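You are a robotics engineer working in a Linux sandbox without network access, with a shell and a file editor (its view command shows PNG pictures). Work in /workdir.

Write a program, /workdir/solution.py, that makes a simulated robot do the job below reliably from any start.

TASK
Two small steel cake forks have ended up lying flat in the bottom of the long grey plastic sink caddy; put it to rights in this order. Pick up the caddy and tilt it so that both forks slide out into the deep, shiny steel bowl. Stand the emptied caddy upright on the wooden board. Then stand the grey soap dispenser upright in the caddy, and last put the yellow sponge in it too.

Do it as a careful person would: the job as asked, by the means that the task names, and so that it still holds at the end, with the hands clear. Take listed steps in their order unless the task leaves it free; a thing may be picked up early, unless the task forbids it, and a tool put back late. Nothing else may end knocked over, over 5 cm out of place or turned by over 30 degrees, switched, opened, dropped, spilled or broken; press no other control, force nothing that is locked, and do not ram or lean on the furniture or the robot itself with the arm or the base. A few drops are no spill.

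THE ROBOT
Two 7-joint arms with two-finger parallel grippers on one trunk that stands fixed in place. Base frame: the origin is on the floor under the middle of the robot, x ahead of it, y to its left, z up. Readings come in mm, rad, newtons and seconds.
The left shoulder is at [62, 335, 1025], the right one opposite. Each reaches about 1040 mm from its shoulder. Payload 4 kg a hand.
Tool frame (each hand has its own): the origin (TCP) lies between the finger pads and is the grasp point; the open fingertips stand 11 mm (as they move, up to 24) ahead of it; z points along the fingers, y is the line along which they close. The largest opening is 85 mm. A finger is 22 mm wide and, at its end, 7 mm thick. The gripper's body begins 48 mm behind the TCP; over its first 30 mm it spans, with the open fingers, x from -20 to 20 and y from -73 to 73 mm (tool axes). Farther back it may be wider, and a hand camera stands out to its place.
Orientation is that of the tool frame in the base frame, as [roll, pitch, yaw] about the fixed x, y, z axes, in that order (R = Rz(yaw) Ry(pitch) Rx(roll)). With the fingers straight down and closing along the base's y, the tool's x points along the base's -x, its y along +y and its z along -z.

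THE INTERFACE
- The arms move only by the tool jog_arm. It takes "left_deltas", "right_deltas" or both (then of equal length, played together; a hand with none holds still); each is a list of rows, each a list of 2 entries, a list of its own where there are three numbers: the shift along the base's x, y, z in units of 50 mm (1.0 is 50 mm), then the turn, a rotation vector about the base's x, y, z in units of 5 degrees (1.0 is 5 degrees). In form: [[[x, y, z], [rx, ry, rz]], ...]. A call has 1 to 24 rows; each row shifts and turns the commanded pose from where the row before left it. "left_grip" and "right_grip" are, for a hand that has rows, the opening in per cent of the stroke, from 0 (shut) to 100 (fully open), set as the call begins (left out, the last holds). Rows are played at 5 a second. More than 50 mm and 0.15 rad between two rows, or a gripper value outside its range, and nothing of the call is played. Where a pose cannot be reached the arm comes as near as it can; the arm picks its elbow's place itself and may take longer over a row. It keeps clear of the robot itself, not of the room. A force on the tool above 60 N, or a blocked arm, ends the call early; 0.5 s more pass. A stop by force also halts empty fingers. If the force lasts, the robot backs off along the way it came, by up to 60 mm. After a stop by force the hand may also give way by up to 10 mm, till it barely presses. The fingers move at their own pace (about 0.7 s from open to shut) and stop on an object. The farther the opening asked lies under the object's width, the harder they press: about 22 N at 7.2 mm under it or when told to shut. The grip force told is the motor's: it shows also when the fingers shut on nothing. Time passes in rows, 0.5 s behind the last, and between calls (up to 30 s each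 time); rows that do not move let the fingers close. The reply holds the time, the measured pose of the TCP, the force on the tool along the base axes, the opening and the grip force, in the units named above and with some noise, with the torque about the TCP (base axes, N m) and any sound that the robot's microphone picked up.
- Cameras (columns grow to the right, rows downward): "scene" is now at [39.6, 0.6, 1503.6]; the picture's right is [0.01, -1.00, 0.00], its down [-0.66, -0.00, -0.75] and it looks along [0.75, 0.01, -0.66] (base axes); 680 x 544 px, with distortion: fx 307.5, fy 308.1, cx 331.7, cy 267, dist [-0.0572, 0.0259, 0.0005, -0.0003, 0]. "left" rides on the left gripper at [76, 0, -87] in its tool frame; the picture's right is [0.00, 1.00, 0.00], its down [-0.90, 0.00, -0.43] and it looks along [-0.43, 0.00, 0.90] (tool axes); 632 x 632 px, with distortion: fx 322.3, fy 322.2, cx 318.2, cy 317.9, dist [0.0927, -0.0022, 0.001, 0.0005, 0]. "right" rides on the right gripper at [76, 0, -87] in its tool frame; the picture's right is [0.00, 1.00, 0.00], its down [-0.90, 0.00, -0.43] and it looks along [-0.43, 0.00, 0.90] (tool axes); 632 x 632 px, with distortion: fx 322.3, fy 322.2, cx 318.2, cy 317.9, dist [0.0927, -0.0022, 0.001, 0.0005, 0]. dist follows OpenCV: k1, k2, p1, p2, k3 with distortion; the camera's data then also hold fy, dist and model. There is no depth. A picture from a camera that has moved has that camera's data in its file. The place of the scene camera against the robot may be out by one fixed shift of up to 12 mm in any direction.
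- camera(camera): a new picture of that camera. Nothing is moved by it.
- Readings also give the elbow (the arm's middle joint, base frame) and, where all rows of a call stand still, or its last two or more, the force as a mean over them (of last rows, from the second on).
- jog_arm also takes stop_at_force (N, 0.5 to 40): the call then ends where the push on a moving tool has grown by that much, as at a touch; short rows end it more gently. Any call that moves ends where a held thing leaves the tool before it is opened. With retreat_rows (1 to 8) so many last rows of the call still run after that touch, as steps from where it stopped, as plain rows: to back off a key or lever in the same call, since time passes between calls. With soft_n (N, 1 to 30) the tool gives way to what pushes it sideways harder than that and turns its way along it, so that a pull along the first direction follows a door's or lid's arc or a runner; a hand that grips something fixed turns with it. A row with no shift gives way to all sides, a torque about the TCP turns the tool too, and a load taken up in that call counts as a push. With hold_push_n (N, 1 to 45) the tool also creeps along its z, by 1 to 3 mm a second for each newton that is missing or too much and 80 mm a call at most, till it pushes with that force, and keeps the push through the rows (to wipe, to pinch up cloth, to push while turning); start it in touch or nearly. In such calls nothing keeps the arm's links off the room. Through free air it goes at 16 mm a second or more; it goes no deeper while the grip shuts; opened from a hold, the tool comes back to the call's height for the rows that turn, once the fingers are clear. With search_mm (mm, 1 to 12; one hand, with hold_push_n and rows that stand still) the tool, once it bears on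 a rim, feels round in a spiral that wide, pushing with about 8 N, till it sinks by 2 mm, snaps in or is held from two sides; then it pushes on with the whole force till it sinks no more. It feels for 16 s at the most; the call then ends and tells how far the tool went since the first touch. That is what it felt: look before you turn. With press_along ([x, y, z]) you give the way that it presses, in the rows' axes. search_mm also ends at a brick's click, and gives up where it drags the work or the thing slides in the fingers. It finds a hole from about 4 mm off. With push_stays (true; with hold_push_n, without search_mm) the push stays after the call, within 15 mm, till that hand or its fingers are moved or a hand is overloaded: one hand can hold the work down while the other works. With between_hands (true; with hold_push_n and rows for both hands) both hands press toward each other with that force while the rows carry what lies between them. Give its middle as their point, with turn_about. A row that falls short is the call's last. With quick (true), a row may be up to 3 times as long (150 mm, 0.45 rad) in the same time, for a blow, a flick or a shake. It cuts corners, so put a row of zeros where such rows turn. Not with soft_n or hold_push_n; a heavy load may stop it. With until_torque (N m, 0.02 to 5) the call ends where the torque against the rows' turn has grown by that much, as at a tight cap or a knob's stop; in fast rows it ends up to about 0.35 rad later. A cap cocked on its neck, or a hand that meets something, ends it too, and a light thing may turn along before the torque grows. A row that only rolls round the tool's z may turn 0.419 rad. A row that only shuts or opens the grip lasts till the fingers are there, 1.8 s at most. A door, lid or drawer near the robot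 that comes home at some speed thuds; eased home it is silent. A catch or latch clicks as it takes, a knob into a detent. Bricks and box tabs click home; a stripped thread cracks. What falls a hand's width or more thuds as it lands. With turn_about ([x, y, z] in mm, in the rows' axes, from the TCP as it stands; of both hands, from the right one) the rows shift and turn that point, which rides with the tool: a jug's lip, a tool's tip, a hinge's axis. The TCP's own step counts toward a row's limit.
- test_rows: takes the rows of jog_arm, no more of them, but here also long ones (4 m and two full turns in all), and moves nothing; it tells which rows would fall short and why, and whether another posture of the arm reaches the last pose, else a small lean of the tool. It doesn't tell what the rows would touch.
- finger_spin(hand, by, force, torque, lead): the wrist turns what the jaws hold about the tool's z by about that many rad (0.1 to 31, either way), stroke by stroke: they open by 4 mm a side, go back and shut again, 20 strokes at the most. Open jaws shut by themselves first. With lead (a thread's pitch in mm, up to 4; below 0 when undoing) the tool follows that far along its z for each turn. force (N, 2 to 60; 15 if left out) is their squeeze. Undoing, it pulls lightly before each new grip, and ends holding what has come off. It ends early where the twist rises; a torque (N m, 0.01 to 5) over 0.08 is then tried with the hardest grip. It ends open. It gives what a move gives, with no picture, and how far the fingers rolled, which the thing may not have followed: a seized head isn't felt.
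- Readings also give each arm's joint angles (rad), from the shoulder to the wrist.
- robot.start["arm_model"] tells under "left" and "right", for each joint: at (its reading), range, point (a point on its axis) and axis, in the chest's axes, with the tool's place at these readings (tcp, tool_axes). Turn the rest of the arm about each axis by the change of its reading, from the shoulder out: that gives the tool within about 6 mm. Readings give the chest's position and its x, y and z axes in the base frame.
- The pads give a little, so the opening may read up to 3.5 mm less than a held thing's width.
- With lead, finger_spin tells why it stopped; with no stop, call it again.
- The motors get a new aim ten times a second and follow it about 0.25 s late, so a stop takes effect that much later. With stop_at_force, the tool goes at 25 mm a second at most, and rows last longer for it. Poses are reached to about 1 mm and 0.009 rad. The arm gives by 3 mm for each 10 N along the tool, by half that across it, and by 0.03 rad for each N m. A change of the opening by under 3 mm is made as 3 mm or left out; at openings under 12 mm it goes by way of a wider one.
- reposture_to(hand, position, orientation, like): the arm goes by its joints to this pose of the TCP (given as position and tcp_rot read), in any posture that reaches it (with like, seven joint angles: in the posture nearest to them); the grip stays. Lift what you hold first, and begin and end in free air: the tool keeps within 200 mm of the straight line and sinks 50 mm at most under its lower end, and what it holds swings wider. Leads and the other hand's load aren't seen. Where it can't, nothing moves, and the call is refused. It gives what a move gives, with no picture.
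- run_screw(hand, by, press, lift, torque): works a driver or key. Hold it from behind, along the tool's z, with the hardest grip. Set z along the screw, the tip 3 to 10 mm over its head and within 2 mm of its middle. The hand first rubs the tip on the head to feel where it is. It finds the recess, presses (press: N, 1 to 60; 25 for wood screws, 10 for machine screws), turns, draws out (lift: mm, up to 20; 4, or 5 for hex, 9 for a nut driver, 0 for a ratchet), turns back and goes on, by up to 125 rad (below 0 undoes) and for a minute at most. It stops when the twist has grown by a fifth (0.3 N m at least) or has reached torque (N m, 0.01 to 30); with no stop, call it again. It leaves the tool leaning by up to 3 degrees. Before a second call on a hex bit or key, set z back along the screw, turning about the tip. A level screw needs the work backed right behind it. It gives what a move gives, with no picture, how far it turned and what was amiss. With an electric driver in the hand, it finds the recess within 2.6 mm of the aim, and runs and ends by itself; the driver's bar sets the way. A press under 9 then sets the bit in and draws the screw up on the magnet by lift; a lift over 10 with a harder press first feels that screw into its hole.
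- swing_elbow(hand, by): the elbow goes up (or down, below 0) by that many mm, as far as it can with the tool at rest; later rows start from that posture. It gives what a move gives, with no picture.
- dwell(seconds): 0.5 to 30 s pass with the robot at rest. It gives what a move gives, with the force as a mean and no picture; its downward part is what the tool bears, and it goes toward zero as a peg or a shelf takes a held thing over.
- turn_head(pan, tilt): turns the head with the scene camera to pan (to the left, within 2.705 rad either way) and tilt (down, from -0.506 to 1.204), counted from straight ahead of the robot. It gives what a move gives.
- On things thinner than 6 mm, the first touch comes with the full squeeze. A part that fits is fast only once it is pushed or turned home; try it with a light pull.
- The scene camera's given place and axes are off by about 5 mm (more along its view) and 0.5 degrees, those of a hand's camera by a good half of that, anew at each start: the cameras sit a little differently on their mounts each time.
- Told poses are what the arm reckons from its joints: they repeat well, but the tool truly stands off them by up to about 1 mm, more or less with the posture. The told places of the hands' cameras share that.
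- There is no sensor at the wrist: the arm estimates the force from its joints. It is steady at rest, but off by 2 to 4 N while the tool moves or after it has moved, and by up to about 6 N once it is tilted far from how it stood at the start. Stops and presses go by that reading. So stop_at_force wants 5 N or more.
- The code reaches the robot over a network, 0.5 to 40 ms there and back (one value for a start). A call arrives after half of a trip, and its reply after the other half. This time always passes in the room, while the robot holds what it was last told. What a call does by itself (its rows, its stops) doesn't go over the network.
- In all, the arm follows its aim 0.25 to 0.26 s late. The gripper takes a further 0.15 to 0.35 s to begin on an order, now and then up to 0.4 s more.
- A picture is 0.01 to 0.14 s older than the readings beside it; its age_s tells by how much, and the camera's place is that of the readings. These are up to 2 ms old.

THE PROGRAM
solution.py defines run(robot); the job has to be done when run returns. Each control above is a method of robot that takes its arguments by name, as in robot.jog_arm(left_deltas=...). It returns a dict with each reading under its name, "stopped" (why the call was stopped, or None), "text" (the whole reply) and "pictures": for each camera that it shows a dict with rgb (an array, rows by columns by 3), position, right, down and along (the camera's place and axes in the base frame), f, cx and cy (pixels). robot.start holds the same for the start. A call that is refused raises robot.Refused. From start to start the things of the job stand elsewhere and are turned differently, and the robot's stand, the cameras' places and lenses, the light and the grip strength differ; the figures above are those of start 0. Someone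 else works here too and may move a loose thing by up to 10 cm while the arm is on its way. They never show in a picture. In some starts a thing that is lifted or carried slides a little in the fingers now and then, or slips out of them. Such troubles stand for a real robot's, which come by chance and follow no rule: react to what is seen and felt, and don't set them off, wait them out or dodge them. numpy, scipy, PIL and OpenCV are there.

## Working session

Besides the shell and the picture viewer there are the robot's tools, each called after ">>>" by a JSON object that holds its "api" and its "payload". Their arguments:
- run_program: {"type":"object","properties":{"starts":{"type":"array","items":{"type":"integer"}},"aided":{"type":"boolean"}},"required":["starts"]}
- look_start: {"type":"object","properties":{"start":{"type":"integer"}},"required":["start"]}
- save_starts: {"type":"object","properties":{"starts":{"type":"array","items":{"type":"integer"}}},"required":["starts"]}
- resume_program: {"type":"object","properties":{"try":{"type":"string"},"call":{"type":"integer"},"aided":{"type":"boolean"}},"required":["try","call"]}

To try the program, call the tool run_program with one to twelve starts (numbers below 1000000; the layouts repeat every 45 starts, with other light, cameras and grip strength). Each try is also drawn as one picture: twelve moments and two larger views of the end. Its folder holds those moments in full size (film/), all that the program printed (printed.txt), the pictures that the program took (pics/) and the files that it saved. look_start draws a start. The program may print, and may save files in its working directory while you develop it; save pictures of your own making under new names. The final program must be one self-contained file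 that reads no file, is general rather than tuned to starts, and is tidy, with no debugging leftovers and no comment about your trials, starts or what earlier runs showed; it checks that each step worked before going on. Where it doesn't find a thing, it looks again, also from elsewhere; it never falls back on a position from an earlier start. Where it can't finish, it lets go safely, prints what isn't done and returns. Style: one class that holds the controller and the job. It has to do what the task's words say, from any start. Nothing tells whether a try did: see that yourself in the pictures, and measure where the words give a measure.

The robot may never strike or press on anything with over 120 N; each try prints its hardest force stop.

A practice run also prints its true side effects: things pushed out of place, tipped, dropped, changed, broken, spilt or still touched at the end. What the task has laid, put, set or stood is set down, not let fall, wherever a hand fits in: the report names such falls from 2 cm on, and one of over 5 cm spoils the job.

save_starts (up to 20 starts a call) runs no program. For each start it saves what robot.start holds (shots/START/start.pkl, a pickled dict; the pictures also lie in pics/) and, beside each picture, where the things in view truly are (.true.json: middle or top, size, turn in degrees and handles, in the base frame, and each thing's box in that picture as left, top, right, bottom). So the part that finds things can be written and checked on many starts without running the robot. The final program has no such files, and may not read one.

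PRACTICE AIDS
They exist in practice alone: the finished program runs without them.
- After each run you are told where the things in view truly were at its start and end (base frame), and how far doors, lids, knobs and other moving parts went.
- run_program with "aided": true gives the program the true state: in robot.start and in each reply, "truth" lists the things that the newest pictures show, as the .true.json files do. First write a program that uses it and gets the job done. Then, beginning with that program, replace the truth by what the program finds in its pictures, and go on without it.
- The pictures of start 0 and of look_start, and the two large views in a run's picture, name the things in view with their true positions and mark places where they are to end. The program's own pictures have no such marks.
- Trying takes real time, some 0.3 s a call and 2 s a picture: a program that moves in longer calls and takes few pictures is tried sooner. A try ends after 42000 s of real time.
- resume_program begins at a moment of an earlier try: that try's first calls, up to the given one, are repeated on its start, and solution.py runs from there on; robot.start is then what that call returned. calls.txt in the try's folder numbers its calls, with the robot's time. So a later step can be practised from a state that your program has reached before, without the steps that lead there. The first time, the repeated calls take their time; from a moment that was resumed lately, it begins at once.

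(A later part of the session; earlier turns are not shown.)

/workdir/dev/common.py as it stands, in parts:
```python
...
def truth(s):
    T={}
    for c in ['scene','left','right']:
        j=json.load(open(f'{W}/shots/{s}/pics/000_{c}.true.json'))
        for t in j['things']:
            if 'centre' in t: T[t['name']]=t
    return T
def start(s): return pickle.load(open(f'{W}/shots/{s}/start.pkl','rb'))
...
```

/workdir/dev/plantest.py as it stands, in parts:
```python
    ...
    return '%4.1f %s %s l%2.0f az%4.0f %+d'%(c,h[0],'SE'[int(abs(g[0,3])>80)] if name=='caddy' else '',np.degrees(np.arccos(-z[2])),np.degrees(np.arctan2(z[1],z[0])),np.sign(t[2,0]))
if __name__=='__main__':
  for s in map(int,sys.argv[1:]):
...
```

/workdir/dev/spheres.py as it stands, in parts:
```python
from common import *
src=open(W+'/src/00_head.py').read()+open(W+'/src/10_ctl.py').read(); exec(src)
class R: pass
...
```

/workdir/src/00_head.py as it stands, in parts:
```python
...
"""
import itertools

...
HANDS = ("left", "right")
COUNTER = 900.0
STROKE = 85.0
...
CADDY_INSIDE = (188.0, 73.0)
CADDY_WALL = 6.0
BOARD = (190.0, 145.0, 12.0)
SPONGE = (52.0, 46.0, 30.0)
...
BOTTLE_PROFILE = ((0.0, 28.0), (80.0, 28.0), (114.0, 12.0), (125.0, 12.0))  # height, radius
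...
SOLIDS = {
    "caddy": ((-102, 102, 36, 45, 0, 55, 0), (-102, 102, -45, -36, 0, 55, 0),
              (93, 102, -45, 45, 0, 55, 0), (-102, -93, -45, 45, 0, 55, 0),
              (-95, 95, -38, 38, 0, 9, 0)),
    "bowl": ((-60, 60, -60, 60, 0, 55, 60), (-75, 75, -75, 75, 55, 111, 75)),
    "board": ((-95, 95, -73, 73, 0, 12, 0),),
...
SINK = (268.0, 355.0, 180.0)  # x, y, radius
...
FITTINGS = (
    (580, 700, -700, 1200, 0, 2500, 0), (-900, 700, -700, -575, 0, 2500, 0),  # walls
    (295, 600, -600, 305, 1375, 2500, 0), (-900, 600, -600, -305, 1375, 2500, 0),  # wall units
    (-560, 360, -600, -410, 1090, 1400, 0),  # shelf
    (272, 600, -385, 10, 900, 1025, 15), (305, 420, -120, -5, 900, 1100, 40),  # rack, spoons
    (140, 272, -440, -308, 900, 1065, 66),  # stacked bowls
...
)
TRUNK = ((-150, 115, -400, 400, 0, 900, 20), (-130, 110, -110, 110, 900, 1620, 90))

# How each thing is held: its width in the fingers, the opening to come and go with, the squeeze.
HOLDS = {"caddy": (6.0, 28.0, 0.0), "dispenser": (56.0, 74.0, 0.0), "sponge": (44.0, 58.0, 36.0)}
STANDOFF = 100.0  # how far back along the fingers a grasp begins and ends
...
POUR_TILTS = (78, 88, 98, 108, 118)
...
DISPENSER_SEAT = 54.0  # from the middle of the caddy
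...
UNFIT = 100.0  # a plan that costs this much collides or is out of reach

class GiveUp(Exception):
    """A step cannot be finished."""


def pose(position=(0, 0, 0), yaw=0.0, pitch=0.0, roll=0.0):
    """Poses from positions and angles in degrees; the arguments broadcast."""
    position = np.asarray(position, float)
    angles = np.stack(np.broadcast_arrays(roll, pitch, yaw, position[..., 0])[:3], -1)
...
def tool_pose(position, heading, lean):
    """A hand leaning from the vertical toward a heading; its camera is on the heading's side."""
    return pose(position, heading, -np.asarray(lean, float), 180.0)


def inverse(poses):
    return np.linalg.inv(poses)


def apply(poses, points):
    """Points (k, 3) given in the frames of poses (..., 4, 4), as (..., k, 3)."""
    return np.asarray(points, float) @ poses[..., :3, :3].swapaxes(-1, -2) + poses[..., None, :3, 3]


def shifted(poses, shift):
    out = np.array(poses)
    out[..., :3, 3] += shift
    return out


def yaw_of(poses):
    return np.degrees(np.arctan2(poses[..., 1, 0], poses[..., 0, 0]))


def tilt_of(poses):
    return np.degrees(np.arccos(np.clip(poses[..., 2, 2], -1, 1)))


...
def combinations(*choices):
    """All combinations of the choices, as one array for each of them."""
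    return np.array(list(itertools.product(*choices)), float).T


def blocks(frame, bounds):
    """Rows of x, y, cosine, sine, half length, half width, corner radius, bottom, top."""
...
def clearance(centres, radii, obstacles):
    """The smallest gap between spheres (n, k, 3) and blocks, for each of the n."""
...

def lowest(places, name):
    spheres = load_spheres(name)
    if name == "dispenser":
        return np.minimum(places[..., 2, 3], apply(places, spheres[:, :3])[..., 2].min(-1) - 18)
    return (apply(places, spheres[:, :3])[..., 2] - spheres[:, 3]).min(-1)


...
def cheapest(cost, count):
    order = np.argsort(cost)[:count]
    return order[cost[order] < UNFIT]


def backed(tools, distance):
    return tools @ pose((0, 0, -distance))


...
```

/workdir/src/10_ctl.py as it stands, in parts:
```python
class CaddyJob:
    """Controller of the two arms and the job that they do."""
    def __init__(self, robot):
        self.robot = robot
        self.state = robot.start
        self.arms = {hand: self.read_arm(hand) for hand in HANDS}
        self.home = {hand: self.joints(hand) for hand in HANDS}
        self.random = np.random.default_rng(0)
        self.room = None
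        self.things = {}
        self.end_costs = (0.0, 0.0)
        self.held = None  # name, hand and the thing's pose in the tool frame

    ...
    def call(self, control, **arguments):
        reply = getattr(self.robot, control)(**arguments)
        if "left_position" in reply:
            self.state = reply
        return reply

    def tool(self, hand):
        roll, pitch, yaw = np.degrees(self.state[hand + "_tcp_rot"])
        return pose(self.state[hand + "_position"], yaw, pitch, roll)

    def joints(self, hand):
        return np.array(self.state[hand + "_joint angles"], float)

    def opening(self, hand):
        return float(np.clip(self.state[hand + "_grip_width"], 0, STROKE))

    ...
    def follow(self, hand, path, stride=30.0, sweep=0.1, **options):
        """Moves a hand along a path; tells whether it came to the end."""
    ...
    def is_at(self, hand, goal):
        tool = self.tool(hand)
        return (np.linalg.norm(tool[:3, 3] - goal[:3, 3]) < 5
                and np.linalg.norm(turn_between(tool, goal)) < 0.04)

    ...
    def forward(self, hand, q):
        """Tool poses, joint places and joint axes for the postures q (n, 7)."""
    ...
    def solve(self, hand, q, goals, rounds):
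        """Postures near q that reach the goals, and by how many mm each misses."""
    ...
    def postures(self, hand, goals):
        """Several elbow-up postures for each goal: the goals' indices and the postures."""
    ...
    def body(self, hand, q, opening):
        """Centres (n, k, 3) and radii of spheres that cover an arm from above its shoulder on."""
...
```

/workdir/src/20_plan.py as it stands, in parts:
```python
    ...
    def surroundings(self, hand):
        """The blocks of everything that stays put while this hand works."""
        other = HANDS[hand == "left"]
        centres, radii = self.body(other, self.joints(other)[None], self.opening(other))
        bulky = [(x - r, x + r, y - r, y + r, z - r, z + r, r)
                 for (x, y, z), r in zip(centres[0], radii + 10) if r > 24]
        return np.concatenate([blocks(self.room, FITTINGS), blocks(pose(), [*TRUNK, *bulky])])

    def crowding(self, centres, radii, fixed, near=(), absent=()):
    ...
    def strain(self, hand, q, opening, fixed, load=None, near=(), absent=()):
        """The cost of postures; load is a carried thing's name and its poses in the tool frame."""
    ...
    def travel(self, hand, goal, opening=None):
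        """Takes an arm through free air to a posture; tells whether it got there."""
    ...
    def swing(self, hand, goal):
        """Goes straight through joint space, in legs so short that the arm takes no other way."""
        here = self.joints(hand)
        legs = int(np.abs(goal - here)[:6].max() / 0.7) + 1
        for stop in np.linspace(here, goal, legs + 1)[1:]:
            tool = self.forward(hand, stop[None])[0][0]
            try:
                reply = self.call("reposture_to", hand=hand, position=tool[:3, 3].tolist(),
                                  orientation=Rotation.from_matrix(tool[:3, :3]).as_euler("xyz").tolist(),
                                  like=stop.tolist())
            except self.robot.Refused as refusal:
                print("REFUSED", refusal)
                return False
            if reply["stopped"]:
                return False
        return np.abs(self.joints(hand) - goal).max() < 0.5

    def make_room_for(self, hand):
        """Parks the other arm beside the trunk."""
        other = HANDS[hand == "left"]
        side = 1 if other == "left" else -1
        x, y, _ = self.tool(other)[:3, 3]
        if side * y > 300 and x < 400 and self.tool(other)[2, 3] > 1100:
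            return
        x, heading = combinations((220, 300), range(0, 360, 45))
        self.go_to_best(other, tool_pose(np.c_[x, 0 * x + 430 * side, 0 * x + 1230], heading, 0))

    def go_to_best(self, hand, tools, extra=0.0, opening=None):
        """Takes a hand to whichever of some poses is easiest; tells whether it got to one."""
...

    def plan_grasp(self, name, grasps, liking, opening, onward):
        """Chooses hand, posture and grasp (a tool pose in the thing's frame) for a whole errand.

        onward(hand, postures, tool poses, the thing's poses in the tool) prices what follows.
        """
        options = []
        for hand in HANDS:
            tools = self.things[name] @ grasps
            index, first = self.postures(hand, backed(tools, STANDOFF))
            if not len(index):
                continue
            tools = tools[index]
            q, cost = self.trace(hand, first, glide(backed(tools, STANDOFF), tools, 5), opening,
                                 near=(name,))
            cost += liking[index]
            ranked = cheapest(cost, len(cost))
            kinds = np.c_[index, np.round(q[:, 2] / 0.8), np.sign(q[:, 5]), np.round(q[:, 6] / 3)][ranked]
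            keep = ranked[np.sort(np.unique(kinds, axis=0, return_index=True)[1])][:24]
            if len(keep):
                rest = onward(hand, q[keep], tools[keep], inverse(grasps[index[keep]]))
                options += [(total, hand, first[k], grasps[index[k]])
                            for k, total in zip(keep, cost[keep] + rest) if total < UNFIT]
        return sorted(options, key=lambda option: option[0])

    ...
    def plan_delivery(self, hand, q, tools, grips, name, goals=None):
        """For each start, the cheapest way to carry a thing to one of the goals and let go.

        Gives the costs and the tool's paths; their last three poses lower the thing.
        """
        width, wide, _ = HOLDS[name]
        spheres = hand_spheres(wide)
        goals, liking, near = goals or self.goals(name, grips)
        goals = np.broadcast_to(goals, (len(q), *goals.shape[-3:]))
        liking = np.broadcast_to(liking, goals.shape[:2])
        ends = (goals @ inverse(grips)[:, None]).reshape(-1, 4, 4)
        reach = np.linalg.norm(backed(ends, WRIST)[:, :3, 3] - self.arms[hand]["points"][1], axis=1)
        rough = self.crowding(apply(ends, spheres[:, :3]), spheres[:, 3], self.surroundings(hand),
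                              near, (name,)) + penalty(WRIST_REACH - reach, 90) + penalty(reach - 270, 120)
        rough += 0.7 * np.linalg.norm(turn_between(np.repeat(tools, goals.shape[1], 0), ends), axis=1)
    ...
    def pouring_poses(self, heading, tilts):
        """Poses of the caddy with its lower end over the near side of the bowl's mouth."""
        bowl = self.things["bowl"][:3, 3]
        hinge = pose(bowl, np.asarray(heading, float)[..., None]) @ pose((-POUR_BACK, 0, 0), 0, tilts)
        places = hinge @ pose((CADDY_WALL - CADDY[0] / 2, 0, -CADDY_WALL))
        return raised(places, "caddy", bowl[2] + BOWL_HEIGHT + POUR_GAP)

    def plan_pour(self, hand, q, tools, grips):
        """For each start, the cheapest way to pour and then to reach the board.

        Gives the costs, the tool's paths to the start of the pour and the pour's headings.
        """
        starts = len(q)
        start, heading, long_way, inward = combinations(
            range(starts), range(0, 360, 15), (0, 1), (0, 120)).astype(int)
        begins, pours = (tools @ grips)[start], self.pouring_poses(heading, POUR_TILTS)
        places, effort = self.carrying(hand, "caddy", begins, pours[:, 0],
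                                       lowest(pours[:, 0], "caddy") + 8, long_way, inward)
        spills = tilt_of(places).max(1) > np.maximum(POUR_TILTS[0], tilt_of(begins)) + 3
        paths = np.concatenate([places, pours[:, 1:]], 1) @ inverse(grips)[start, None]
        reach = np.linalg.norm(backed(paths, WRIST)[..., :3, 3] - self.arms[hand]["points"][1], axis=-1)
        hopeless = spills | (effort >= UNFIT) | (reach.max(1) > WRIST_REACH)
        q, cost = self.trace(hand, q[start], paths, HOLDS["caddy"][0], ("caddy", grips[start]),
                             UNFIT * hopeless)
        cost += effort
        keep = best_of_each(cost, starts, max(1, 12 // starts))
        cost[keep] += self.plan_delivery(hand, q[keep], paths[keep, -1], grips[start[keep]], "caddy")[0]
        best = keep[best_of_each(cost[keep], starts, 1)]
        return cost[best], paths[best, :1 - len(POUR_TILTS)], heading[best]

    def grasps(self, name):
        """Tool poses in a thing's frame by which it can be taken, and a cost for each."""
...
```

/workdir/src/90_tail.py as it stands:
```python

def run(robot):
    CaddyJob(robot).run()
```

```bash
cd /workdir; export OMP_NUM_THREADS=1; python3 - <<'E'
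p='src/20_plan.py'; s=open(p).read()
s=s.replace('''        return np.concatenate([blocks(self.room, FITTINGS), blocks(pose(), [*TRUNK, *bulky])])
''','''        unseen = UNSEEN if len(self.things) < len(SOLIDS) else ()
        return np.concatenate([blocks(self.room, FITTINGS + unseen), blocks(pose(), [*TRUNK, *bulky])])
''')
a=s.index('    def make_room_for('); b=s.index('    def plan_grasp(')
s=s[:a]+'''    def go_to_best(self, hands, tools, extra):
        """Takes one of the hands to whichever of some poses is easiest; gives that hand or None."""
        options = []
        for hand in hands:
            index, q = self.postures(hand, tools)
            if len(index):
                cost = self.strain(hand, q, self.opening(hand), self.surroundings(hand)) + extra[index]
                cost += 0.7 * np.linalg.norm(q - self.joints(hand), axis=1)
                options += [(cost[best], hand, q[best]) for best in cheapest(cost, 3)]
        for _, hand, q in sorted(options, key=lambda option: option[0]):
            if self.travel(hand, q):
                return hand
        return None

    def rest(self, hand):
        """Takes a hand up and aside, open, with its camera facing the work."""
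        if hand in self.rests and self.is_at(hand, self.rests[hand]):
            return
        if self.opening(hand) < STROKE - 5:
            self.grip(hand, STROKE)
        x, y, z = combinations((300, 380, 460), (360, 440), (1240, 1300))
        places = np.c_[x, y * (1 if hand == "left" else -1), z]
        dx, dy, dz = (apply(self.room, SURVEY[:1]) - places).T
        lean = np.degrees(np.arctan2(np.hypot(dx, dy), -dz)).clip(None, 50)
        if self.go_to_best([hand], tool_pose(places, np.degrees(np.arctan2(dy, dx)), lean), x / 100):
            self.rests[hand] = self.tool(hand)

'''+s[b:]
s=s.replace('''                print("REFUSED", refusal)\n''','').replace("Refused as refusal:","Refused:")
open(p,'w').write(s)
p='src/00_head.py'; s=open(p).read()
s=s.replace('TRUNK = (','''UNSEEN = ((0, 600, -600, 600, 900, 1065, 0), (-600, 600, -600, 0, 900, 1065, 0))
SURVEY = ((110, -70, 930), (-130, -130, 920), (400, 150, 950),  # points to look at, in this order
          (180, 120, 930), (120, -230, 920), (-330, -110, 920), (270, 360, 900), (60, 400, 900))
TRUNK = (''')
s=s.replace('''# How each thing is held: its width in the fingers, the opening to come and go with, the squeeze.
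HOLDS = {"caddy": (6.0, 28.0, 0.0), "dispenser": (56.0, 74.0, 0.0), "sponge": (44.0, 58.0, 36.0)}''','''# Openings of the fingers for each thing: to come with, to squeeze it, and the least that shows
# that it is held; then by how much they open to let it go.
Hold = collections.namedtuple("Hold", "wide squeeze least release")
HOLDS = {"caddy": Hold(30, 0, 2.5, 22), "dispenser": Hold(76, 0, 17, 18), "sponge": Hold(80, 34, 37, 13)}''')
s=s.replace("import itertools","import collections\nimport itertools")
s=s.replace('''class GiveUp(Exception):
    """A step cannot be finished."""
''','''class GiveUp(Exception):
    """A step cannot be finished."""


class Mishap(Exception):
    """An attempt went wrong, but the step can be tried again."""
''')
open(p,'w').write(s)
p='src/10_ctl.py'; s=open(p).read()
s=s.replace("        self.home = {hand: self.joints(hand) for hand in HANDS}\n","        self.rests = {}\n")
open(p,'w').write(s)
p='src/20_plan.py'; s=open(p).read()
s=s.replace('''        width, wide, _ = HOLDS[name]
        spheres''','''        width = width_between_pads(name, grips).max()
        wide = width + HOLDS[name].release
        spheres''')
s=s.replace('HOLDS["caddy"][0]','CADDY_WALL')
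open(p,'w').write(s)
p='src/00_head.py'; s=open(p).read()
s=s.replace('''def lowest(places''','''def width_between_pads(name, grips):
    if name == "sponge":
        return np.abs(grips[..., 1, :3]).round() @ SPONGE - 3
    return np.full(grips.shape[:-2], CADDY_WALL if name == "caddy" else 2 * BOTTLE_PROFILE[0][1])


def lowest(places''')
open(p,'w').write(s)
E
cat > src/30_aided.py <<'E'

    NAMES={'caddy':'sink caddy','bowl':'small steel mixing bowl','board':'sandwich board','sponge':'dish sponge','dispenser':'washing-up liquid dispenser'}
    def snap(self, camera):
        r=self.call('camera',camera=camera); self.robot.note(self,camera)
        return {'truth':r['truth'],'position':np.array(r['pictures'][camera]['position'])}
    def register(self):
        sp=[t for t in self.robot.start['truth'] if t['name']=='dish sponge'][0]['centre']
        self.room=(pose(yaw=45) if sp[1]>-500 else pose((sp[0]-450,0,0)))@pose((447,-480,0))
    def find(self,name,views,prior=None):
        for v in views[::-1]:
            for t in v['truth']:
                if t['name']==self.NAMES[name] and 'centre' in t:
                    if 'corners' in t:
                        c=np.array(t['corners']); d=c[1]-c[0]
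                        p=pose((*t['centre'][:2],t['top_z']-30),np.degrees(np.arctan2(d[1],d[0]))+(0 if np.linalg.norm(d)>np.linalg.norm(c[2]-c[1]) else 90))
                    else:
                        if t['tilt']>20: raise GiveUp('tipped '+name)
                        p=pose((*t['centre'][:2],t['foot_top_z'][0]),t['yaw']-90*(name=='dispenser'))
                    if prior is not None and name!='dispenser' and (inverse(prior)@p)[0,0]<0: p=p@pose(yaw=180)
                    return p
    def calibrate_head(self,view): pass
    def measure_load(self):
        name,hand,grip=self.held
        v=self.snap(hand); p=self.tool(hand)@grip; h={'caddy':27.5,'dispenser':62.5,'sponge':15}[name]
        for t in v['truth']:
            if t['name']==self.NAMES[name] and 'centre' in t:
                d=np.array(t['centre'])-apply(p,[(0,0,h)])[0]
                print('  load',name,d.round(),'tilt',tilt_of(p).round(),t.get('tilt'),'w',self.opening(hand))
                if name=='caddy' and np.linalg.norm(d)<14: return grip
                return inverse(self.tool(hand))@shifted(p,d)
        print('  load not seen'); return grip
    def sees_forks(self,place,views):
        F=[apply(inverse(place),[t['centre']])[0] for v in views for t in v['truth'] if t['name']=='cake fork']
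        return any(abs(f[0])<95 and abs(f[1])<40 and -10<f[2]<40 for f in F)
E
cat > src/40_job.py <<'E'

    # ----------------------------------------------------------------------------- looking

    def free_hands(self):
        return [hand for hand in HANDS if not self.held or self.held[1] != hand]

    def look_at(self, point, distance, views=()):
        """Pictures of a point by a free hand, from another side than the views given."""
        heading, lean = combinations(range(0, 360, 30), (5, 20, 35, 48))
        tools = tool_pose(point, heading, lean) @ pose((-60, 0, 87 - distance))
        extra = 0.1 * lean
        for view in views:
            extra += (8 - np.linalg.norm(tools[:, :3, 3] - view["position"], axis=1) / 35).clip(0)
        hand = self.go_to_best(self.free_hands(), tools, extra)
        if not hand:
            return []
        view = self.snap(hand)
        self.rest(hand)
        return [view]

    def overview(self):
        return [self.snap(camera) for camera in ("scene", *HANDS)]

    def survey(self):
        """Finds the kitchen's fittings and all the things of the job."""
        self.register()
        for hand in HANDS:
            self.rest(hand)
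        head, *views = self.overview()
        for number, point in enumerate(apply(self.room, SURVEY)):
            views += self.look_at(point, 400)
            if number < 2:
                continue
            for name in SOLIDS:
                place = self.find(name, views) if name not in self.things else None
                if place is not None:
                    self.things[name] = place
            if len(self.things) == len(SOLIDS):
                return self.calibrate_head(head)
        raise GiveUp("cannot find the " + ", ".join(set(SOLIDS) - set(self.things)))

    def locate(self, name, views):
        """Brings a thing's place up to date, with more pictures if these do not show it."""
        prior = self.things.pop(name, None)
        points = list(apply(self.room, SURVEY))
        if prior is not None:
            points = [apply(prior, [(0, 0, 40)])[0]] * 2 + points
        place = self.find(name, views, prior)
        while place is None and points:
            views = views + self.look_at(points.pop(0), 400, views)
            place = self.find(name, views, prior)
        if place is None:
            raise GiveUp(f"cannot find the {name}")
        self.things[name] = place

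    def has_moved(self, name, views, tolerance):
        """Locates a thing anew and tells whether it is off where it was thought to be."""
        corners = combinations((-40, 40), (-20, 20), (0,)).T if name != "bowl" else [(0, 0, 0)]
        before = apply(self.things[name], corners)
        self.locate(name, views)
        return np.linalg.norm(apply(self.things[name], corners) - before, axis=1).max() > tolerance

    def check_load(self):
        """Makes sure that the thing is still held and measures how; gives how far it has slid."""
        name, hand, grip = self.held
        if self.opening(hand) < HOLDS[name].least:
            self.held = None
            del self.things[name]
            raise Mishap(f"the {name} slipped out")
        self.held = name, hand, self.measure_load()
        return np.linalg.norm(inverse(self.held[2])[:3, 3] - inverse(grip)[:3, 3])

    # ----------------------------------------------------------------------------- the job

    @staticmethod
    def grips_for(name, grasps):
        """The thing's poses in the tool frame; the caddy's x points away from the hand."""
        grips = inverse(grasps)
        return grips @ pose(yaw=180.0 * (grasps[..., 0, 3] > 0)) if name == "caddy" else grips

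    def options_for(self, name):
        def onward(hand, q, tools, grasps):
            if name == "caddy" and not self.poured:
                return self.plan_pour(hand, q, tools, self.grips_for(name, grasps))[0]
            return self.plan_delivery(hand, q, tools, self.grips_for(name, grasps), name)[0]

        return self.plan_grasp(name, *self.grasps(name), HOLDS[name].wide, onward)

    def rate_ends(self):
        """Prices each end of the caddy for the dispenser by how well the sponge goes in after it."""
        dispenser, costs = self.things["dispenser"], []
        for end in (1, -1):
            self.things["dispenser"] = self.things["caddy"] @ pose((end * DISPENSER_SEAT, 0, CADDY_WALL), 90)
            options = self.options_for("sponge")
            costs.append(min(options[0][0], 40) if options else 50)
        self.things["dispenser"], self.end_costs = dispenser, np.array(costs) - min(costs)

    def pick_up(self, name):
        """Takes a thing and lifts it clear of where it stood."""
        hold = HOLDS[name]
        for cost, hand, q, grasp in self.options_for(name)[:6]:
            if self.travel(hand, q, hold.wide):
                break
        else:
            raise Mishap(f"no way to reach the {name}")
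        print("grasp", name, hand, round(cost), grasp[:3, 3].round(), tilt_of(grasp).round())
        planned = self.things[name]
        goal = planned @ grasp
        for distance in (STANDOFF, 40):
            if not self.follow(hand, backed(goal, distance), stride=20):
                raise Mishap(f"the way to the {name} is blocked")
            place = self.find(name, [self.snap(hand)], self.things[name])
            if place is None:
                raise Mishap(f"the {name} is no longer there")
            self.things[name] = place
            change = inverse(planned) @ place
            if np.linalg.norm(change[:3, 3]) > 20 or abs(yaw_of(change)) > (30 if name == "dispenser" else 12):
                raise Mishap(f"the {name} has moved")
            goal = (place @ pose(yaw=-yaw_of(change)) if name == "dispenser" else place) @ grasp
        if not self.follow(hand, np.array([backed(goal, 35), goal]), stride=5, stop_at_force=12):
            raise Mishap(f"the fingers ran into something at the {name}")
        if self.grip(hand, hold.squeeze) < hold.least:
            raise Mishap(f"the fingers missed the {name}")
        print(" width", self.opening(hand), self.state[hand + "_grip_force"])
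        self.held = name, hand, self.grips_for(name, inverse(place) @ self.tool(hand))
        self.follow(hand, shifted(self.tool(hand), (0, 0, 35)), stride=8)
        if self.check_load() > 10:
            raise Mishap(f"the {name} slid in the fingers")

    def pour(self):
        """Tilts the held caddy over the bowl until no fork is left in it."""
        _, hand, _ = self.held
        for _ in range(5):
            cost, paths, headings = self.plan_pour(
                hand, self.joints(hand)[None], self.tool(hand)[None], self.held[2][None])
            print(" pour", cost.round(), headings)
            if cost[0] >= UNFIT:
                raise Mishap("no way to the bowl")
            arrived = self.follow(hand, paths[0, :-1], stride=22, sweep=0.08)
            self.check_load()
            if not self.has_moved("bowl", self.overview(), 20) and arrived:
                break
        else:
            raise Mishap("cannot bring the caddy to the bowl")
        for tilts in (POUR_TILTS[:2], POUR_TILTS[2:], POUR_TILTS[-2:], POUR_TILTS[-2:]):
            self.follow(hand, self.pouring_poses(headings[0], tilts) @ inverse(self.held[2]), 8, 0.035)
            self.call("dwell", seconds=0.7)
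            self.check_load()
            place = self.tool(hand) @ self.held[2]
            if tilt_of(place) > 105 and not self.sees_forks(place, [self.snap(hand)]):
                self.poured = True
                return
        raise Mishap("the forks stay in the caddy")

    def deliver(self, support, goals=None):
        """Carries the held thing to its place, lowers it till it stands and lets it go."""
        name, hand, _ = self.held
        for _ in range(5):
            cost, paths = self.plan_delivery(hand, self.joints(hand)[None], self.tool(hand)[None],
                                             self.held[2][None], name, goals)
            print(" deliver", cost.round())
            if cost[0] >= UNFIT:
                break
            goal = paths[0, -1] @ self.held[2]
            arrived = self.follow(hand, paths[0, :-3], stride=22, sweep=0.08)
            self.check_load()
            if support:
                before = self.things[support]
                if self.has_moved(support, self.overview(), 15):
                    continue
                goal = self.things[support] @ inverse(before) @ goal
            if arrived and self.lower(goal):
                return self.let_go()
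        raise Mishap(f"cannot set the {name} down")

    def lower(self, goal):
        """Lowers the held thing to a pose; if it meets something above that, lifts it again."""
        name, hand, grip = self.held
        top, end = self.tool(hand), goal @ inverse(grip)
        height = max(top[2, 3] - end[2, 3], 12)
        above = shifted(end, (0, 0, height))
        self.follow(hand, above, stride=10, sweep=0.04)
        if self.follow(hand, shifted(end, (0, 0, 12)), stride=5, stop_at_force=10):
            self.follow(hand, shifted(end, (0, 0, -3)), stride=2, stop_at_force=7)
        gap = self.tool(hand)[2, 3] - end[2, 3]
        print(" down", round(gap, 1), self.state["stopped"], self.state[hand + "_force"])
        if gap < 12:
            return True
        self.follow(hand, above, stride=10)
        self.check_load()
        return False

    def let_go(self):
        name, hand, grip = self.held
        self.things[name], self.held = self.tool(hand) @ grip, None
        self.grip(hand, min(self.opening(hand) + HOLDS[name].release, STROKE))
        self.follow(hand, backed(self.tool(hand), STANDOFF), stride=15)

    def make_safe(self):
        """Sets down what is held, where it came from, and takes both hands away."""
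        if self.held:
            name, hand, grip = self.held
            origin, place = self.things[name], self.tool(hand) @ grip
            close = np.linalg.norm((place - origin)[:2, 3]) < 30 and place[2, 3] - origin[2, 3] < 60
            if close and self.lower(origin):
                self.let_go()
            else:
                self.deliver(None, (origin @ pose(yaw=np.arange(0, 360, 15)), 0, ()))
        for hand in HANDS:
            if self.tool(hand)[2, 3] < COUNTER + 200:
                self.grip(hand, min(self.opening(hand) + 15, STROKE))
                self.follow(hand, backed(self.tool(hand), 60), stride=15)
                self.follow(hand, shifted(self.tool(hand), (0, 0, max(1110 - self.tool(hand)[2, 3], 0))))
            self.rest(hand)

    def is_placed(self, name):
        """Whether a thing, as last seen, stands where the job wants it."""
        support = "board" if name == "caddy" else "caddy"
        within = inverse(self.things[support]) @ self.things[name]
        x, y, z = apply(within, [(0, 0, 15)])[0]
        if name == "caddy":
            return self.poured and np.hypot(x, y) < 35 and tilt_of(within) < 8
        return abs(x) < 80 and abs(y) < 25 and z < 45 and (name == "sponge" or tilt_of(within) < 10)

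    def inspect(self, name):
        """Looks into the caddy from above and tells whether a thing's step is done."""
        views = self.look_at(apply(self.things["caddy"], [(0, 0, 40)])[0], 330) + self.overview()
        for other in SOLIDS:
            self.locate(other, views)
        if self.sees_forks(self.things["caddy"], views[:1]):
            self.poured = False
        return self.is_placed(name)

    def errand(self, name):
        """Takes a thing to its place, trying again after mishaps."""
        for _ in range(6):
            try:
                if name == "dispenser":
                    self.rate_ends()
                self.pick_up(name)
                if name == "caddy" and not self.poured:
                    self.pour()
                self.deliver("board" if name == "caddy" else "caddy")
                if self.inspect(name):
                    return
            except Mishap as mishap:
                print(f"Trying again: {mishap}.")
                self.make_safe()
                self.locate(name, self.overview())
                if self.is_placed(name):
                    return
        raise GiveUp(f"the {name} is not in its place")

    def run(self):
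        try:
            self.survey()
            for name in HOLDS:
                self.errand(name)
        except (GiveUp, Mishap) as trouble:
            print("Not done:", trouble)
        self.make_safe()
E
sed -i 's/rest = onward(hand, q\[keep\], tools\[keep\], inverse(grasps\[index\[keep\]\]))/rest = onward(hand, q[keep], tools[keep], grasps[index[keep]])/' src/20_plan.py
sed -i 's/        self.end_costs = (0.0, 0.0)/        self.end_costs = (0.0, 0.0)\n        self.poured = False/' src/10_ctl.py
cat > src/91_devtail.py <<'E'

class Logger:
    def __init__(s, robot):
        s.r=robot; s.start=robot.start; s.Refused=robot.Refused; s.log=[('start',{},{k:v for k,v in robot.start.items() if k!='pictures'})]; s.notes={}
    def note(s,job,camera):
        import inspect
        s.notes[len(s.log)-1]=dict(camera=camera,held=job.held,things=dict(job.things),room=job.room,state={k:v for k,v in job.state.items() if k!='pictures'},stack=[f.function for f in inspect.stack()[2:8] if f.function[0]!='<'])
    def __getattr__(s, name):
        def f(**k):
            try: r=getattr(s.r,name)(**k)
            except s.Refused as e:
                s.log.append((name,k,{'refused':str(e)})); print('REFUSED',name,e); raise
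            s.log.append((name,k,{a:b for a,b in r.items() if a!='pictures'}))
            if r.get('stopped') and 'stop_at_force' not in k: print('STOPPED',len(s.log)-1,name,r['stopped'])
            return r
        return f
def run(robot):
    import pickle
    L=Logger(robot); job=CaddyJob(L)
    try: job.run()
    finally: pickle.dump((L.log,L.notes),open('log.pkl','wb'))
E
cat > build.sh <<'E'
#!/bin/sh
cd /workdir/src
case $1 in
aided) cat 00_head.py 10_ctl.py 20_plan.py 30_aided.py 40_job.py 91_devtail.py ;;
dev) cat 00_head.py 05_view.py 10_ctl.py 20_plan.py 30_see.py 40_job.py 91_devtail.py ;;
final) cat 00_head.py 05_view.py 10_ctl.py 20_plan.py 30_see.py 40_job.py 90_tail.py ;;
esac > ../solution.py
E
chmod +x build.sh; ./build.sh aided; python3 -c "import solution"; cat dev/fake.py | head -60
```

```text
import sys,pickle,numpy as np
sys.path.insert(0,'/workdir')
import solution as S
from common import truth
from scipy.spatial.transform import Rotation as Rot
class Fake:
    class Refused(Exception): pass
    def __init__(s,n):
        s.start=pickle.load(open(f'/workdir/shots/{n}/start.pkl','rb')); s.start['truth']=list(truth(n).values())
        s.st={k:v for k,v in s.start.items() if k!='pictures'}; s.arm={h:S.Arm(s.start,h) for h in('left','right')}
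    def jog_arm(s,**k):
        s.st=dict(s.st); s.st['text']=''
        for h in s.arm:
            a=s.arm[h]; q=np.array(s.st[h+'_joint angles']); p,R=a.fk(q)[:2]
            for d,w in k.get(h+'_deltas',[]):
                p=p+np.array(d)*50; R=Rot.from_rotvec(np.radians(w)*5).as_matrix()@R
                q,e=a.ik(q,p,R)
                if e>2e-3: s.st['text']='out of reach '+str(e); break
            p,R,P,_=a.fk(q)
            s.st[h+'_joint angles']=q.round(3).tolist(); s.st[h+'_position']=p.round(1).tolist(); s.st[h+'_tcp_rot']=Rot.from_matrix(R).as_euler('xyz').round(3).tolist(); s.st[h+'_elbow']=P[3].round().tolist()
        return s.st
    def __getattr__(s,n): return lambda **k: s.st
S.run(Fake(int(sys.argv[1])))
```

```bash
cd /workdir/dev; export OMP_NUM_THREADS=1; cat > fake.py <<'E'
from common import *
import time,io,contextlib
exec(''.join(open(W+'/src/'+f).read() for f in('00_head.py','10_ctl.py','20_plan.py','30_aided.py','40_job.py')))
N=CaddyJob.NAMES; H={'caddy':27.5,'dispenser':62.5,'sponge':15,'bowl':55,'board':6}
class Fake:
    class Refused(Exception): pass
    def __init__(s,n,seed=0):
        s.start=start(n); s.start['truth']=list(truth(n).values()); s.st={k:v for k,v in s.start.items() if k!='pictures'}
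        s.j=j=CaddyJob(s); j.register(); s.P={k:j.find(k,[{'truth':s.start['truth']}]) for k in N}; s.held=None; s.calls=0; s.pics=0; s.worst={}
        if seed:
            r=np.random.default_rng(seed*100+n)
            for k in N:
                for _ in range(200):
                    a=r.uniform(0,6.28); p=shifted(s.P[k],r.uniform(30,100)*np.array([np.cos(a),np.sin(a),0]))@pose(yaw=r.uniform(-20,20))
                    b=np.array(SOLIDS[k],float); pts=combinations(np.linspace(b[:,0].min(),b[:,1].max(),5),np.linspace(b[:,2].min(),b[:,3].max(),5),(6,60)).T*(.85 if k in('bowl',) else 1)
                    C=apply(p,pts)[None]; R=np.zeros(len(pts)); rp=apply(inverse(j.room),C[0])
                    B=np.concatenate([blocks(j.room,FITTINGS)]+[blocks(s.P[o],SOLIDS[o]) for o in N if o!=k])
                    if clearance(C,R,B)[0]>8 and not ((rp[:,0]<5)&(rp[:,1]>-5)).any() and np.hypot(rp[:,0]-SINK[0],rp[:,1]-SINK[1]).min()>185: s.P[k]=p; break
    def note(s,*a): pass
    def put(s,h,q):
        T=s.j.forward(h,q[None])[0][0]; s.st=dict(s.st); s.st[h+'_joint angles']=q.tolist(); s.st[h+'_position']=T[:3,3].tolist(); s.st[h+'_tcp_rot']=Rotation.from_matrix(T[:3,:3]).as_euler('xyz').tolist(); s.j.state=s.st
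        if s.held and s.held[1]==h: s.P[s.held[0]]=T@s.held[2]
        C,R=s.j.body(h,q[None],s.j.opening(h))
        for k,B in [('room',blocks(s.j.room,FITTINGS))]+[(k,blocks(s.P[k],SOLIDS[k])) for k in('bowl',)]: s.worst[k]=min(s.worst.get(k,999),round(clearance(C,R,B)[0]))
    def jog_arm(s,**k):
        s.calls+=1; s.st=dict(s.st,text='',stopped=None); s.j.state=s.st
        for h in HANDS:
            if h+'_grip' in k:
                w=k[h+'_grip']*.85; T=s.j.tool(h)
                if s.held and s.held[1]==h and w>s.st[h+'_grip_width']: s.P[s.held[0]]=shifted(s.P[s.held[0]],(0,0,3)); s.held=None
                elif w<s.st[h+'_grip_width']:
                    for n,wd in(('sponge',43),('dispenser',55),('caddy',6)):
                        l=apply(inverse(s.P[n]),[T[:3,3]])[0]
                        if w<wd and abs(l[2])<135 and (np.hypot(*l[:2])<15 if n!='caddy' else abs(l[0])<105 and abs(l[1])<48 and l[2]<60): w=wd; s.held=(n,h,inverse(T)@s.P[n]); break
                s.st[h+'_grip_width']=w
            T=s.j.tool(h)
            for d,w in k.get(h+'_deltas',[]):
                assert np.linalg.norm(d)<=1.001 and np.linalg.norm(w)*5<=8.6
                T=shifted(T,np.array(d)*50); T[:3,:3]=Rotation.from_rotvec(np.radians(w)*5).as_matrix()@T[:3,:3]
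                q,m=s.j.solve(h,s.j.joints(h)[None],T[None],5); s.put(h,q[0])
                if m[0]>3: s.st['text']='out of reach'; print('OUT OF REACH'); break
        return s.st
    def reposture_to(s,hand,position,orientation,like):
        s.calls+=1; s.st=dict(s.st,text='',stopped=None)
        for q in np.linspace(s.j.joints(hand),like,6)[1:]: s.put(hand,q)
        return s.st
    def camera(s,camera):
        s.pics+=1; T=[]
        for k,p in s.P.items():
            t=dict(name=N[k],centre=apply(p,[(0,0,H[k])])[0].tolist(),yaw=yaw_of(p)+90*(k=='dispenser'),tilt=tilt_of(p)*(k!='sponge'),foot_top_z=[p[2,3],0]); T.append(t)
        return dict(truth=T,pictures={camera:dict(position=s.j.tool(camera)[:3,3] if camera!='scene' else np.zeros(3))})
    def __getattr__(s,n): return lambda **k: s.st
if __name__=='__main__':
    seed=int(os.environ.get('SEED',0))
    for n in map(int,sys.argv[1:]):
        f=Fake(n,seed); t=time.time(); o=io.StringIO()
        with contextlib.redirect_stdout(sys.stdout if os.environ.get('V') else o): CaddyJob(f).run()
        L=o.getvalue().splitlines()
        print(n,'calls',f.calls,'pics',f.pics,f.worst,'%.0fs'%(time.time()-t),[l.split()[2][0]+l.split()[3] for l in L if l.startswith('grasp')],[l for l in L if l[0] in'TNO'],flush=True)
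E
V=1 python3 fake.py 0 16
```

```text
grasp caddy left 10 [98. -0. 45.] 135.0
 width 6.0 0.1
  load caddy [ 0.  0. -0.] tilt 0.0 0.0 w 6.0
 pour [4.] [90]
  load caddy [-0. -0. -0.] tilt 73.0 72.90762723542605 w 6.0
  load caddy [-0. -0. -0.] tilt 88.0 88.00000000301499 w 6.0
  load caddy [-0. -0. -0.] tilt 118.0 118.00000000003683 w 6.0
 deliver [3.]
  load caddy [ 0.  0. -0.] tilt 0.0 0.0 w 6.0
 down -3.0 None [0.0, 0.0, 0.0]
grasp dispenser left 9 [ 0.  0. 72.] 120.0
 width 55.0 0.1
  load dispenser [ 0. -0.  0.] tilt 0.0 0.0 w 55.0
 deliver [9.]
  load dispenser [ 0. -0.  0.] tilt 0.0 5.0725939318944864e-05 w 55.0
 down -3.0 None [0.0, 0.0, 0.0]
grasp sponge left 12 [ 0.  0. 30.] 124.0
 width 43.0 0.1
  load sponge [ 0.  0. -0.] tilt 0.0 0.0 w 43.0
 deliver [7.]
  load sponge [-0.  0. -0.] tilt 20.0 0.0 w 43.0
 down -3.0 None [0.0, 0.0, 0.0]
0 calls 71 pics 46 {'room': 44, 'bowl': 24} 7s [] []
grasp caddy right 5 [-55.  41.  43.] 155.0
 width 6.0 0.0
  load caddy [ 0. -0.  0.] tilt 0.0 0.0 w 6.0
 pour [5.] [225]
  load caddy [-0. -0. -0.] tilt 77.0 76.62043263321736 w 6.0
  load caddy [-0.  0. -0.] tilt 88.0 88.00000043221927 w 6.0
  load caddy [-0.  0. -0.] tilt 118.0 118.00000054838993 w 6.0
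 deliver [3.]
  load caddy [-0. -0.  0.] tilt 0.0 0.0 w 6.0
 down -3.0 None [0.0, 0.0, 0.0]
grasp dispenser right 11 [ 0.  0. 72.] 120.0
 width 55.0 0.0
  load dispenser [-0.  0. -0.] tilt 0.0 0.0 w 55.0
 deliver [11.]
  load dispenser [0. 0. 0.] tilt 0.0 0.0 w 55.0
 down -3.0 None [0.0, 0.0, 0.0]
grasp sponge right 8 [ 0.  0. 30.] 180.0
 width 43.0 0.0
  load sponge [ 0. -0.  0.] tilt 0.0 0.0 w 43.0
 deliver [7.]
  load sponge [0. 0. 0.] tilt 12.0 0.0 w 43.0
 down -3.0 None [0.0, 0.0, 0.0]
16 calls 81 pics 46 {'room': 16, 'bowl': 40} 7s [] []
```

```bash
cd /workdir/dev; export OMP_NUM_THREADS=1; sed -i "s/\[l.split()\[2\]\[0\]+l.split()\[3\] for l in L if l.startswith('grasp')\],\[l for l in L if l\[0\] in'TNO'\]/' '.join(l.split()[2][0]+l.split()[3] for l in L if l.startswith('grasp')),sorted({l for l in L if l[0] in'TNO'})/; s/if l.startswith('grasp')/if l.startswith('grasp')/" fake.py; sed -i "s/print(n,'calls',f.calls,'pics',f.pics,f.worst,'%.0fs'%(time.time()-t),/print(n,f.calls,f.pics,list(f.worst.values()),/" fake.py; (python3 fake.py $(seq 0 34) > /tmp/a.txt 2>&1 &  SEED=1 python3 fake.py $(seq 0 34) > /tmp/b.txt 2>&1; wait); cat /tmp/a.txt; echo; cat /tmp/b.txt
```

```text
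0 71 46 [44, 24] l10 l9 l12 []
1 81 46 [23, 29] r7 r12 r7 []
2 83 46 [28, 31] l12 l9 l17 []
3 81 46 [15, 29] r5 r11 r7 []
4 78 46 [9, 29] r7 r16 r8 []
5 84 46 [23, 30] r14 l14 l21 []
6 72 46 [22, 29] r7 r12 r7 []
7 80 46 [3, 25] r10 l10 r34 []
8 77 46 [44, 25] l18 l12 l19 []
9 80 46 [21, 31] l9 l8 l14 []
10 88 46 [26, 17] r16 l11 r12 []
11 89 46 [5, 50] r7 l10 r28 []
12 83 46 [44, 47] r5 l12 l12 []
13 79 46 [27, 42] l11 l11 l15 []
14 76 46 [7, 31] r5 r12 r8 []
15 85 46 [11, 37] r32 l10 l14 []
16 81 46 [16, 40] r5 r11 r8 []
17 73 46 [21, 29] r5 r12 r8 []
18 86 46 [3, 14] r15 l9 r27 []
19 87 46 [3, 20] l15 l42 r26 []
20 82 46 [3, 38] l10 l10 r34 []
21 84 46 [35, 18] l12 l11 l17 []
22 79 46 [20, 46] r12 r11 r8 []
23 77 46 [39, 27] l10 l12 l34 []
24 75 46 [9, 50] r5 r12 r7 []
25 79 46 [25, 23] r7 r13 r9 []
26 82 46 [29, 25] r7 l11 l12 []
27 80 46 [27, 7] l10 l16 l20 []
28 85 46 [3, 24] l11 l10 r28 []
29 75 46 [21, 69] r5 r12 r8 []
30 72 46 [16, 2] r7 r27 r8 []
31 73 46 [18, 50] r5 r14 r8 []
32 81 46 [18, 29] r9 r15 r9 []
33 89 46 [44, 59] r16 l10 l18 []
34 81 46 [22, 29] r14 r12 r9 []

0 135 69 [18, 50] r5 l10 r24 r17 r17 r17 r17 ['Not done: the sponge is not in its place', 'Trying again: no way to reach the sponge.', 'Trying again: the fingers missed the sponge.']
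1 72 46 [21, 17] r7 r13 r11 []
2 62 53 [43, 28] l14 l12 ['Not done: the sponge is not in its place', 'Trying again: no way to reach the sponge.']
3 78 46 [8, 19] r6 r15 r13 []
4 61 53 [29, 29] r6 r13 ['Not done: the sponge is not in its place', 'Trying again: no way to reach the sponge.']
5 78 46 [21, 22] r10 l43 l12 []
6 79 46 [29, 43] r8 r11 r6 []
7 77 46 [3, 31] l11 l10 r25 []
8 92 46 [11, 29] l9 l10 r25 []
9 14 24 [63, 200]  ['Not done: the caddy is not in its place', 'Trying again: no way to reach the caddy.']
10 87 49 [2, 34] l9 l10 r20 ['Trying again: no way to reach the sponge.']
11 63 53 [10, 34] l14 l9 ['Not done: the sponge is not in its place', 'Trying again: no way to reach the sponge.']
12 83 46 [17, 23] l12 l12 l20 []
13 82 46 [51, 21] l14 l11 l12 []
14 75 46 [3, 29] r5 r15 r9 []
15 78 49 [26, 22] l10 l12 r12 ['Trying again: no way to reach the sponge.']
16 77 46 [22, 39] r6 r11 r9 []
17 79 46 [16, 27] r15 r12 r6 []
18 14 24 [63, 200]  ['Not done: the caddy is not in its place', 'Trying again: no way to reach the caddy.']
19 165 69 [18, 17] r14 l15 r25 r17 r17 r17 r17 ['Not done: the sponge is not in its place', 'Trying again: no way to reach the sponge.', 'Trying again: the fingers missed the sponge.']
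20 86 46 [19, 33] r7 l10 r21 []
21 89 46 [11, 38] r10 l11 r26 []
22 81 46 [7, 29] r13 r12 r6 []
23 64 53 [55, 47] r9 l10 ['Not done: the sponge is not in its place', 'Trying again: no way to reach the sponge.']
24 79 46 [45, 46] r5 r12 r8 []
25 74 46 [30, 29] r6 r12 r9 []
26 14 24 [62, 200]  ['Not done: the caddy is not in its place', 'Trying again: no way to reach the caddy.']
27 14 24 [63, 200]  ['Not done: the caddy is not in its place', 'Trying again: no way to reach the caddy.']
28 82 49 [9, 27] r13 l10 r11 ['Trying again: no way to reach the sponge.']
29 78 46 [26, 33] r5 r12 r7 []
30 83 46 [1, 50] r6 r11 r33 []
31 80 46 [7, 50] r6 r11 r19 []
32 82 46 [17, 29] r8 r14 r9 []
33 88 46 [23, 34] r19 l11 l29 []
34 88 46 [9, 23] r7 r13 r7 []
```

```bash
cd /workdir; ./build.sh aided
```

```text
(no output)
```

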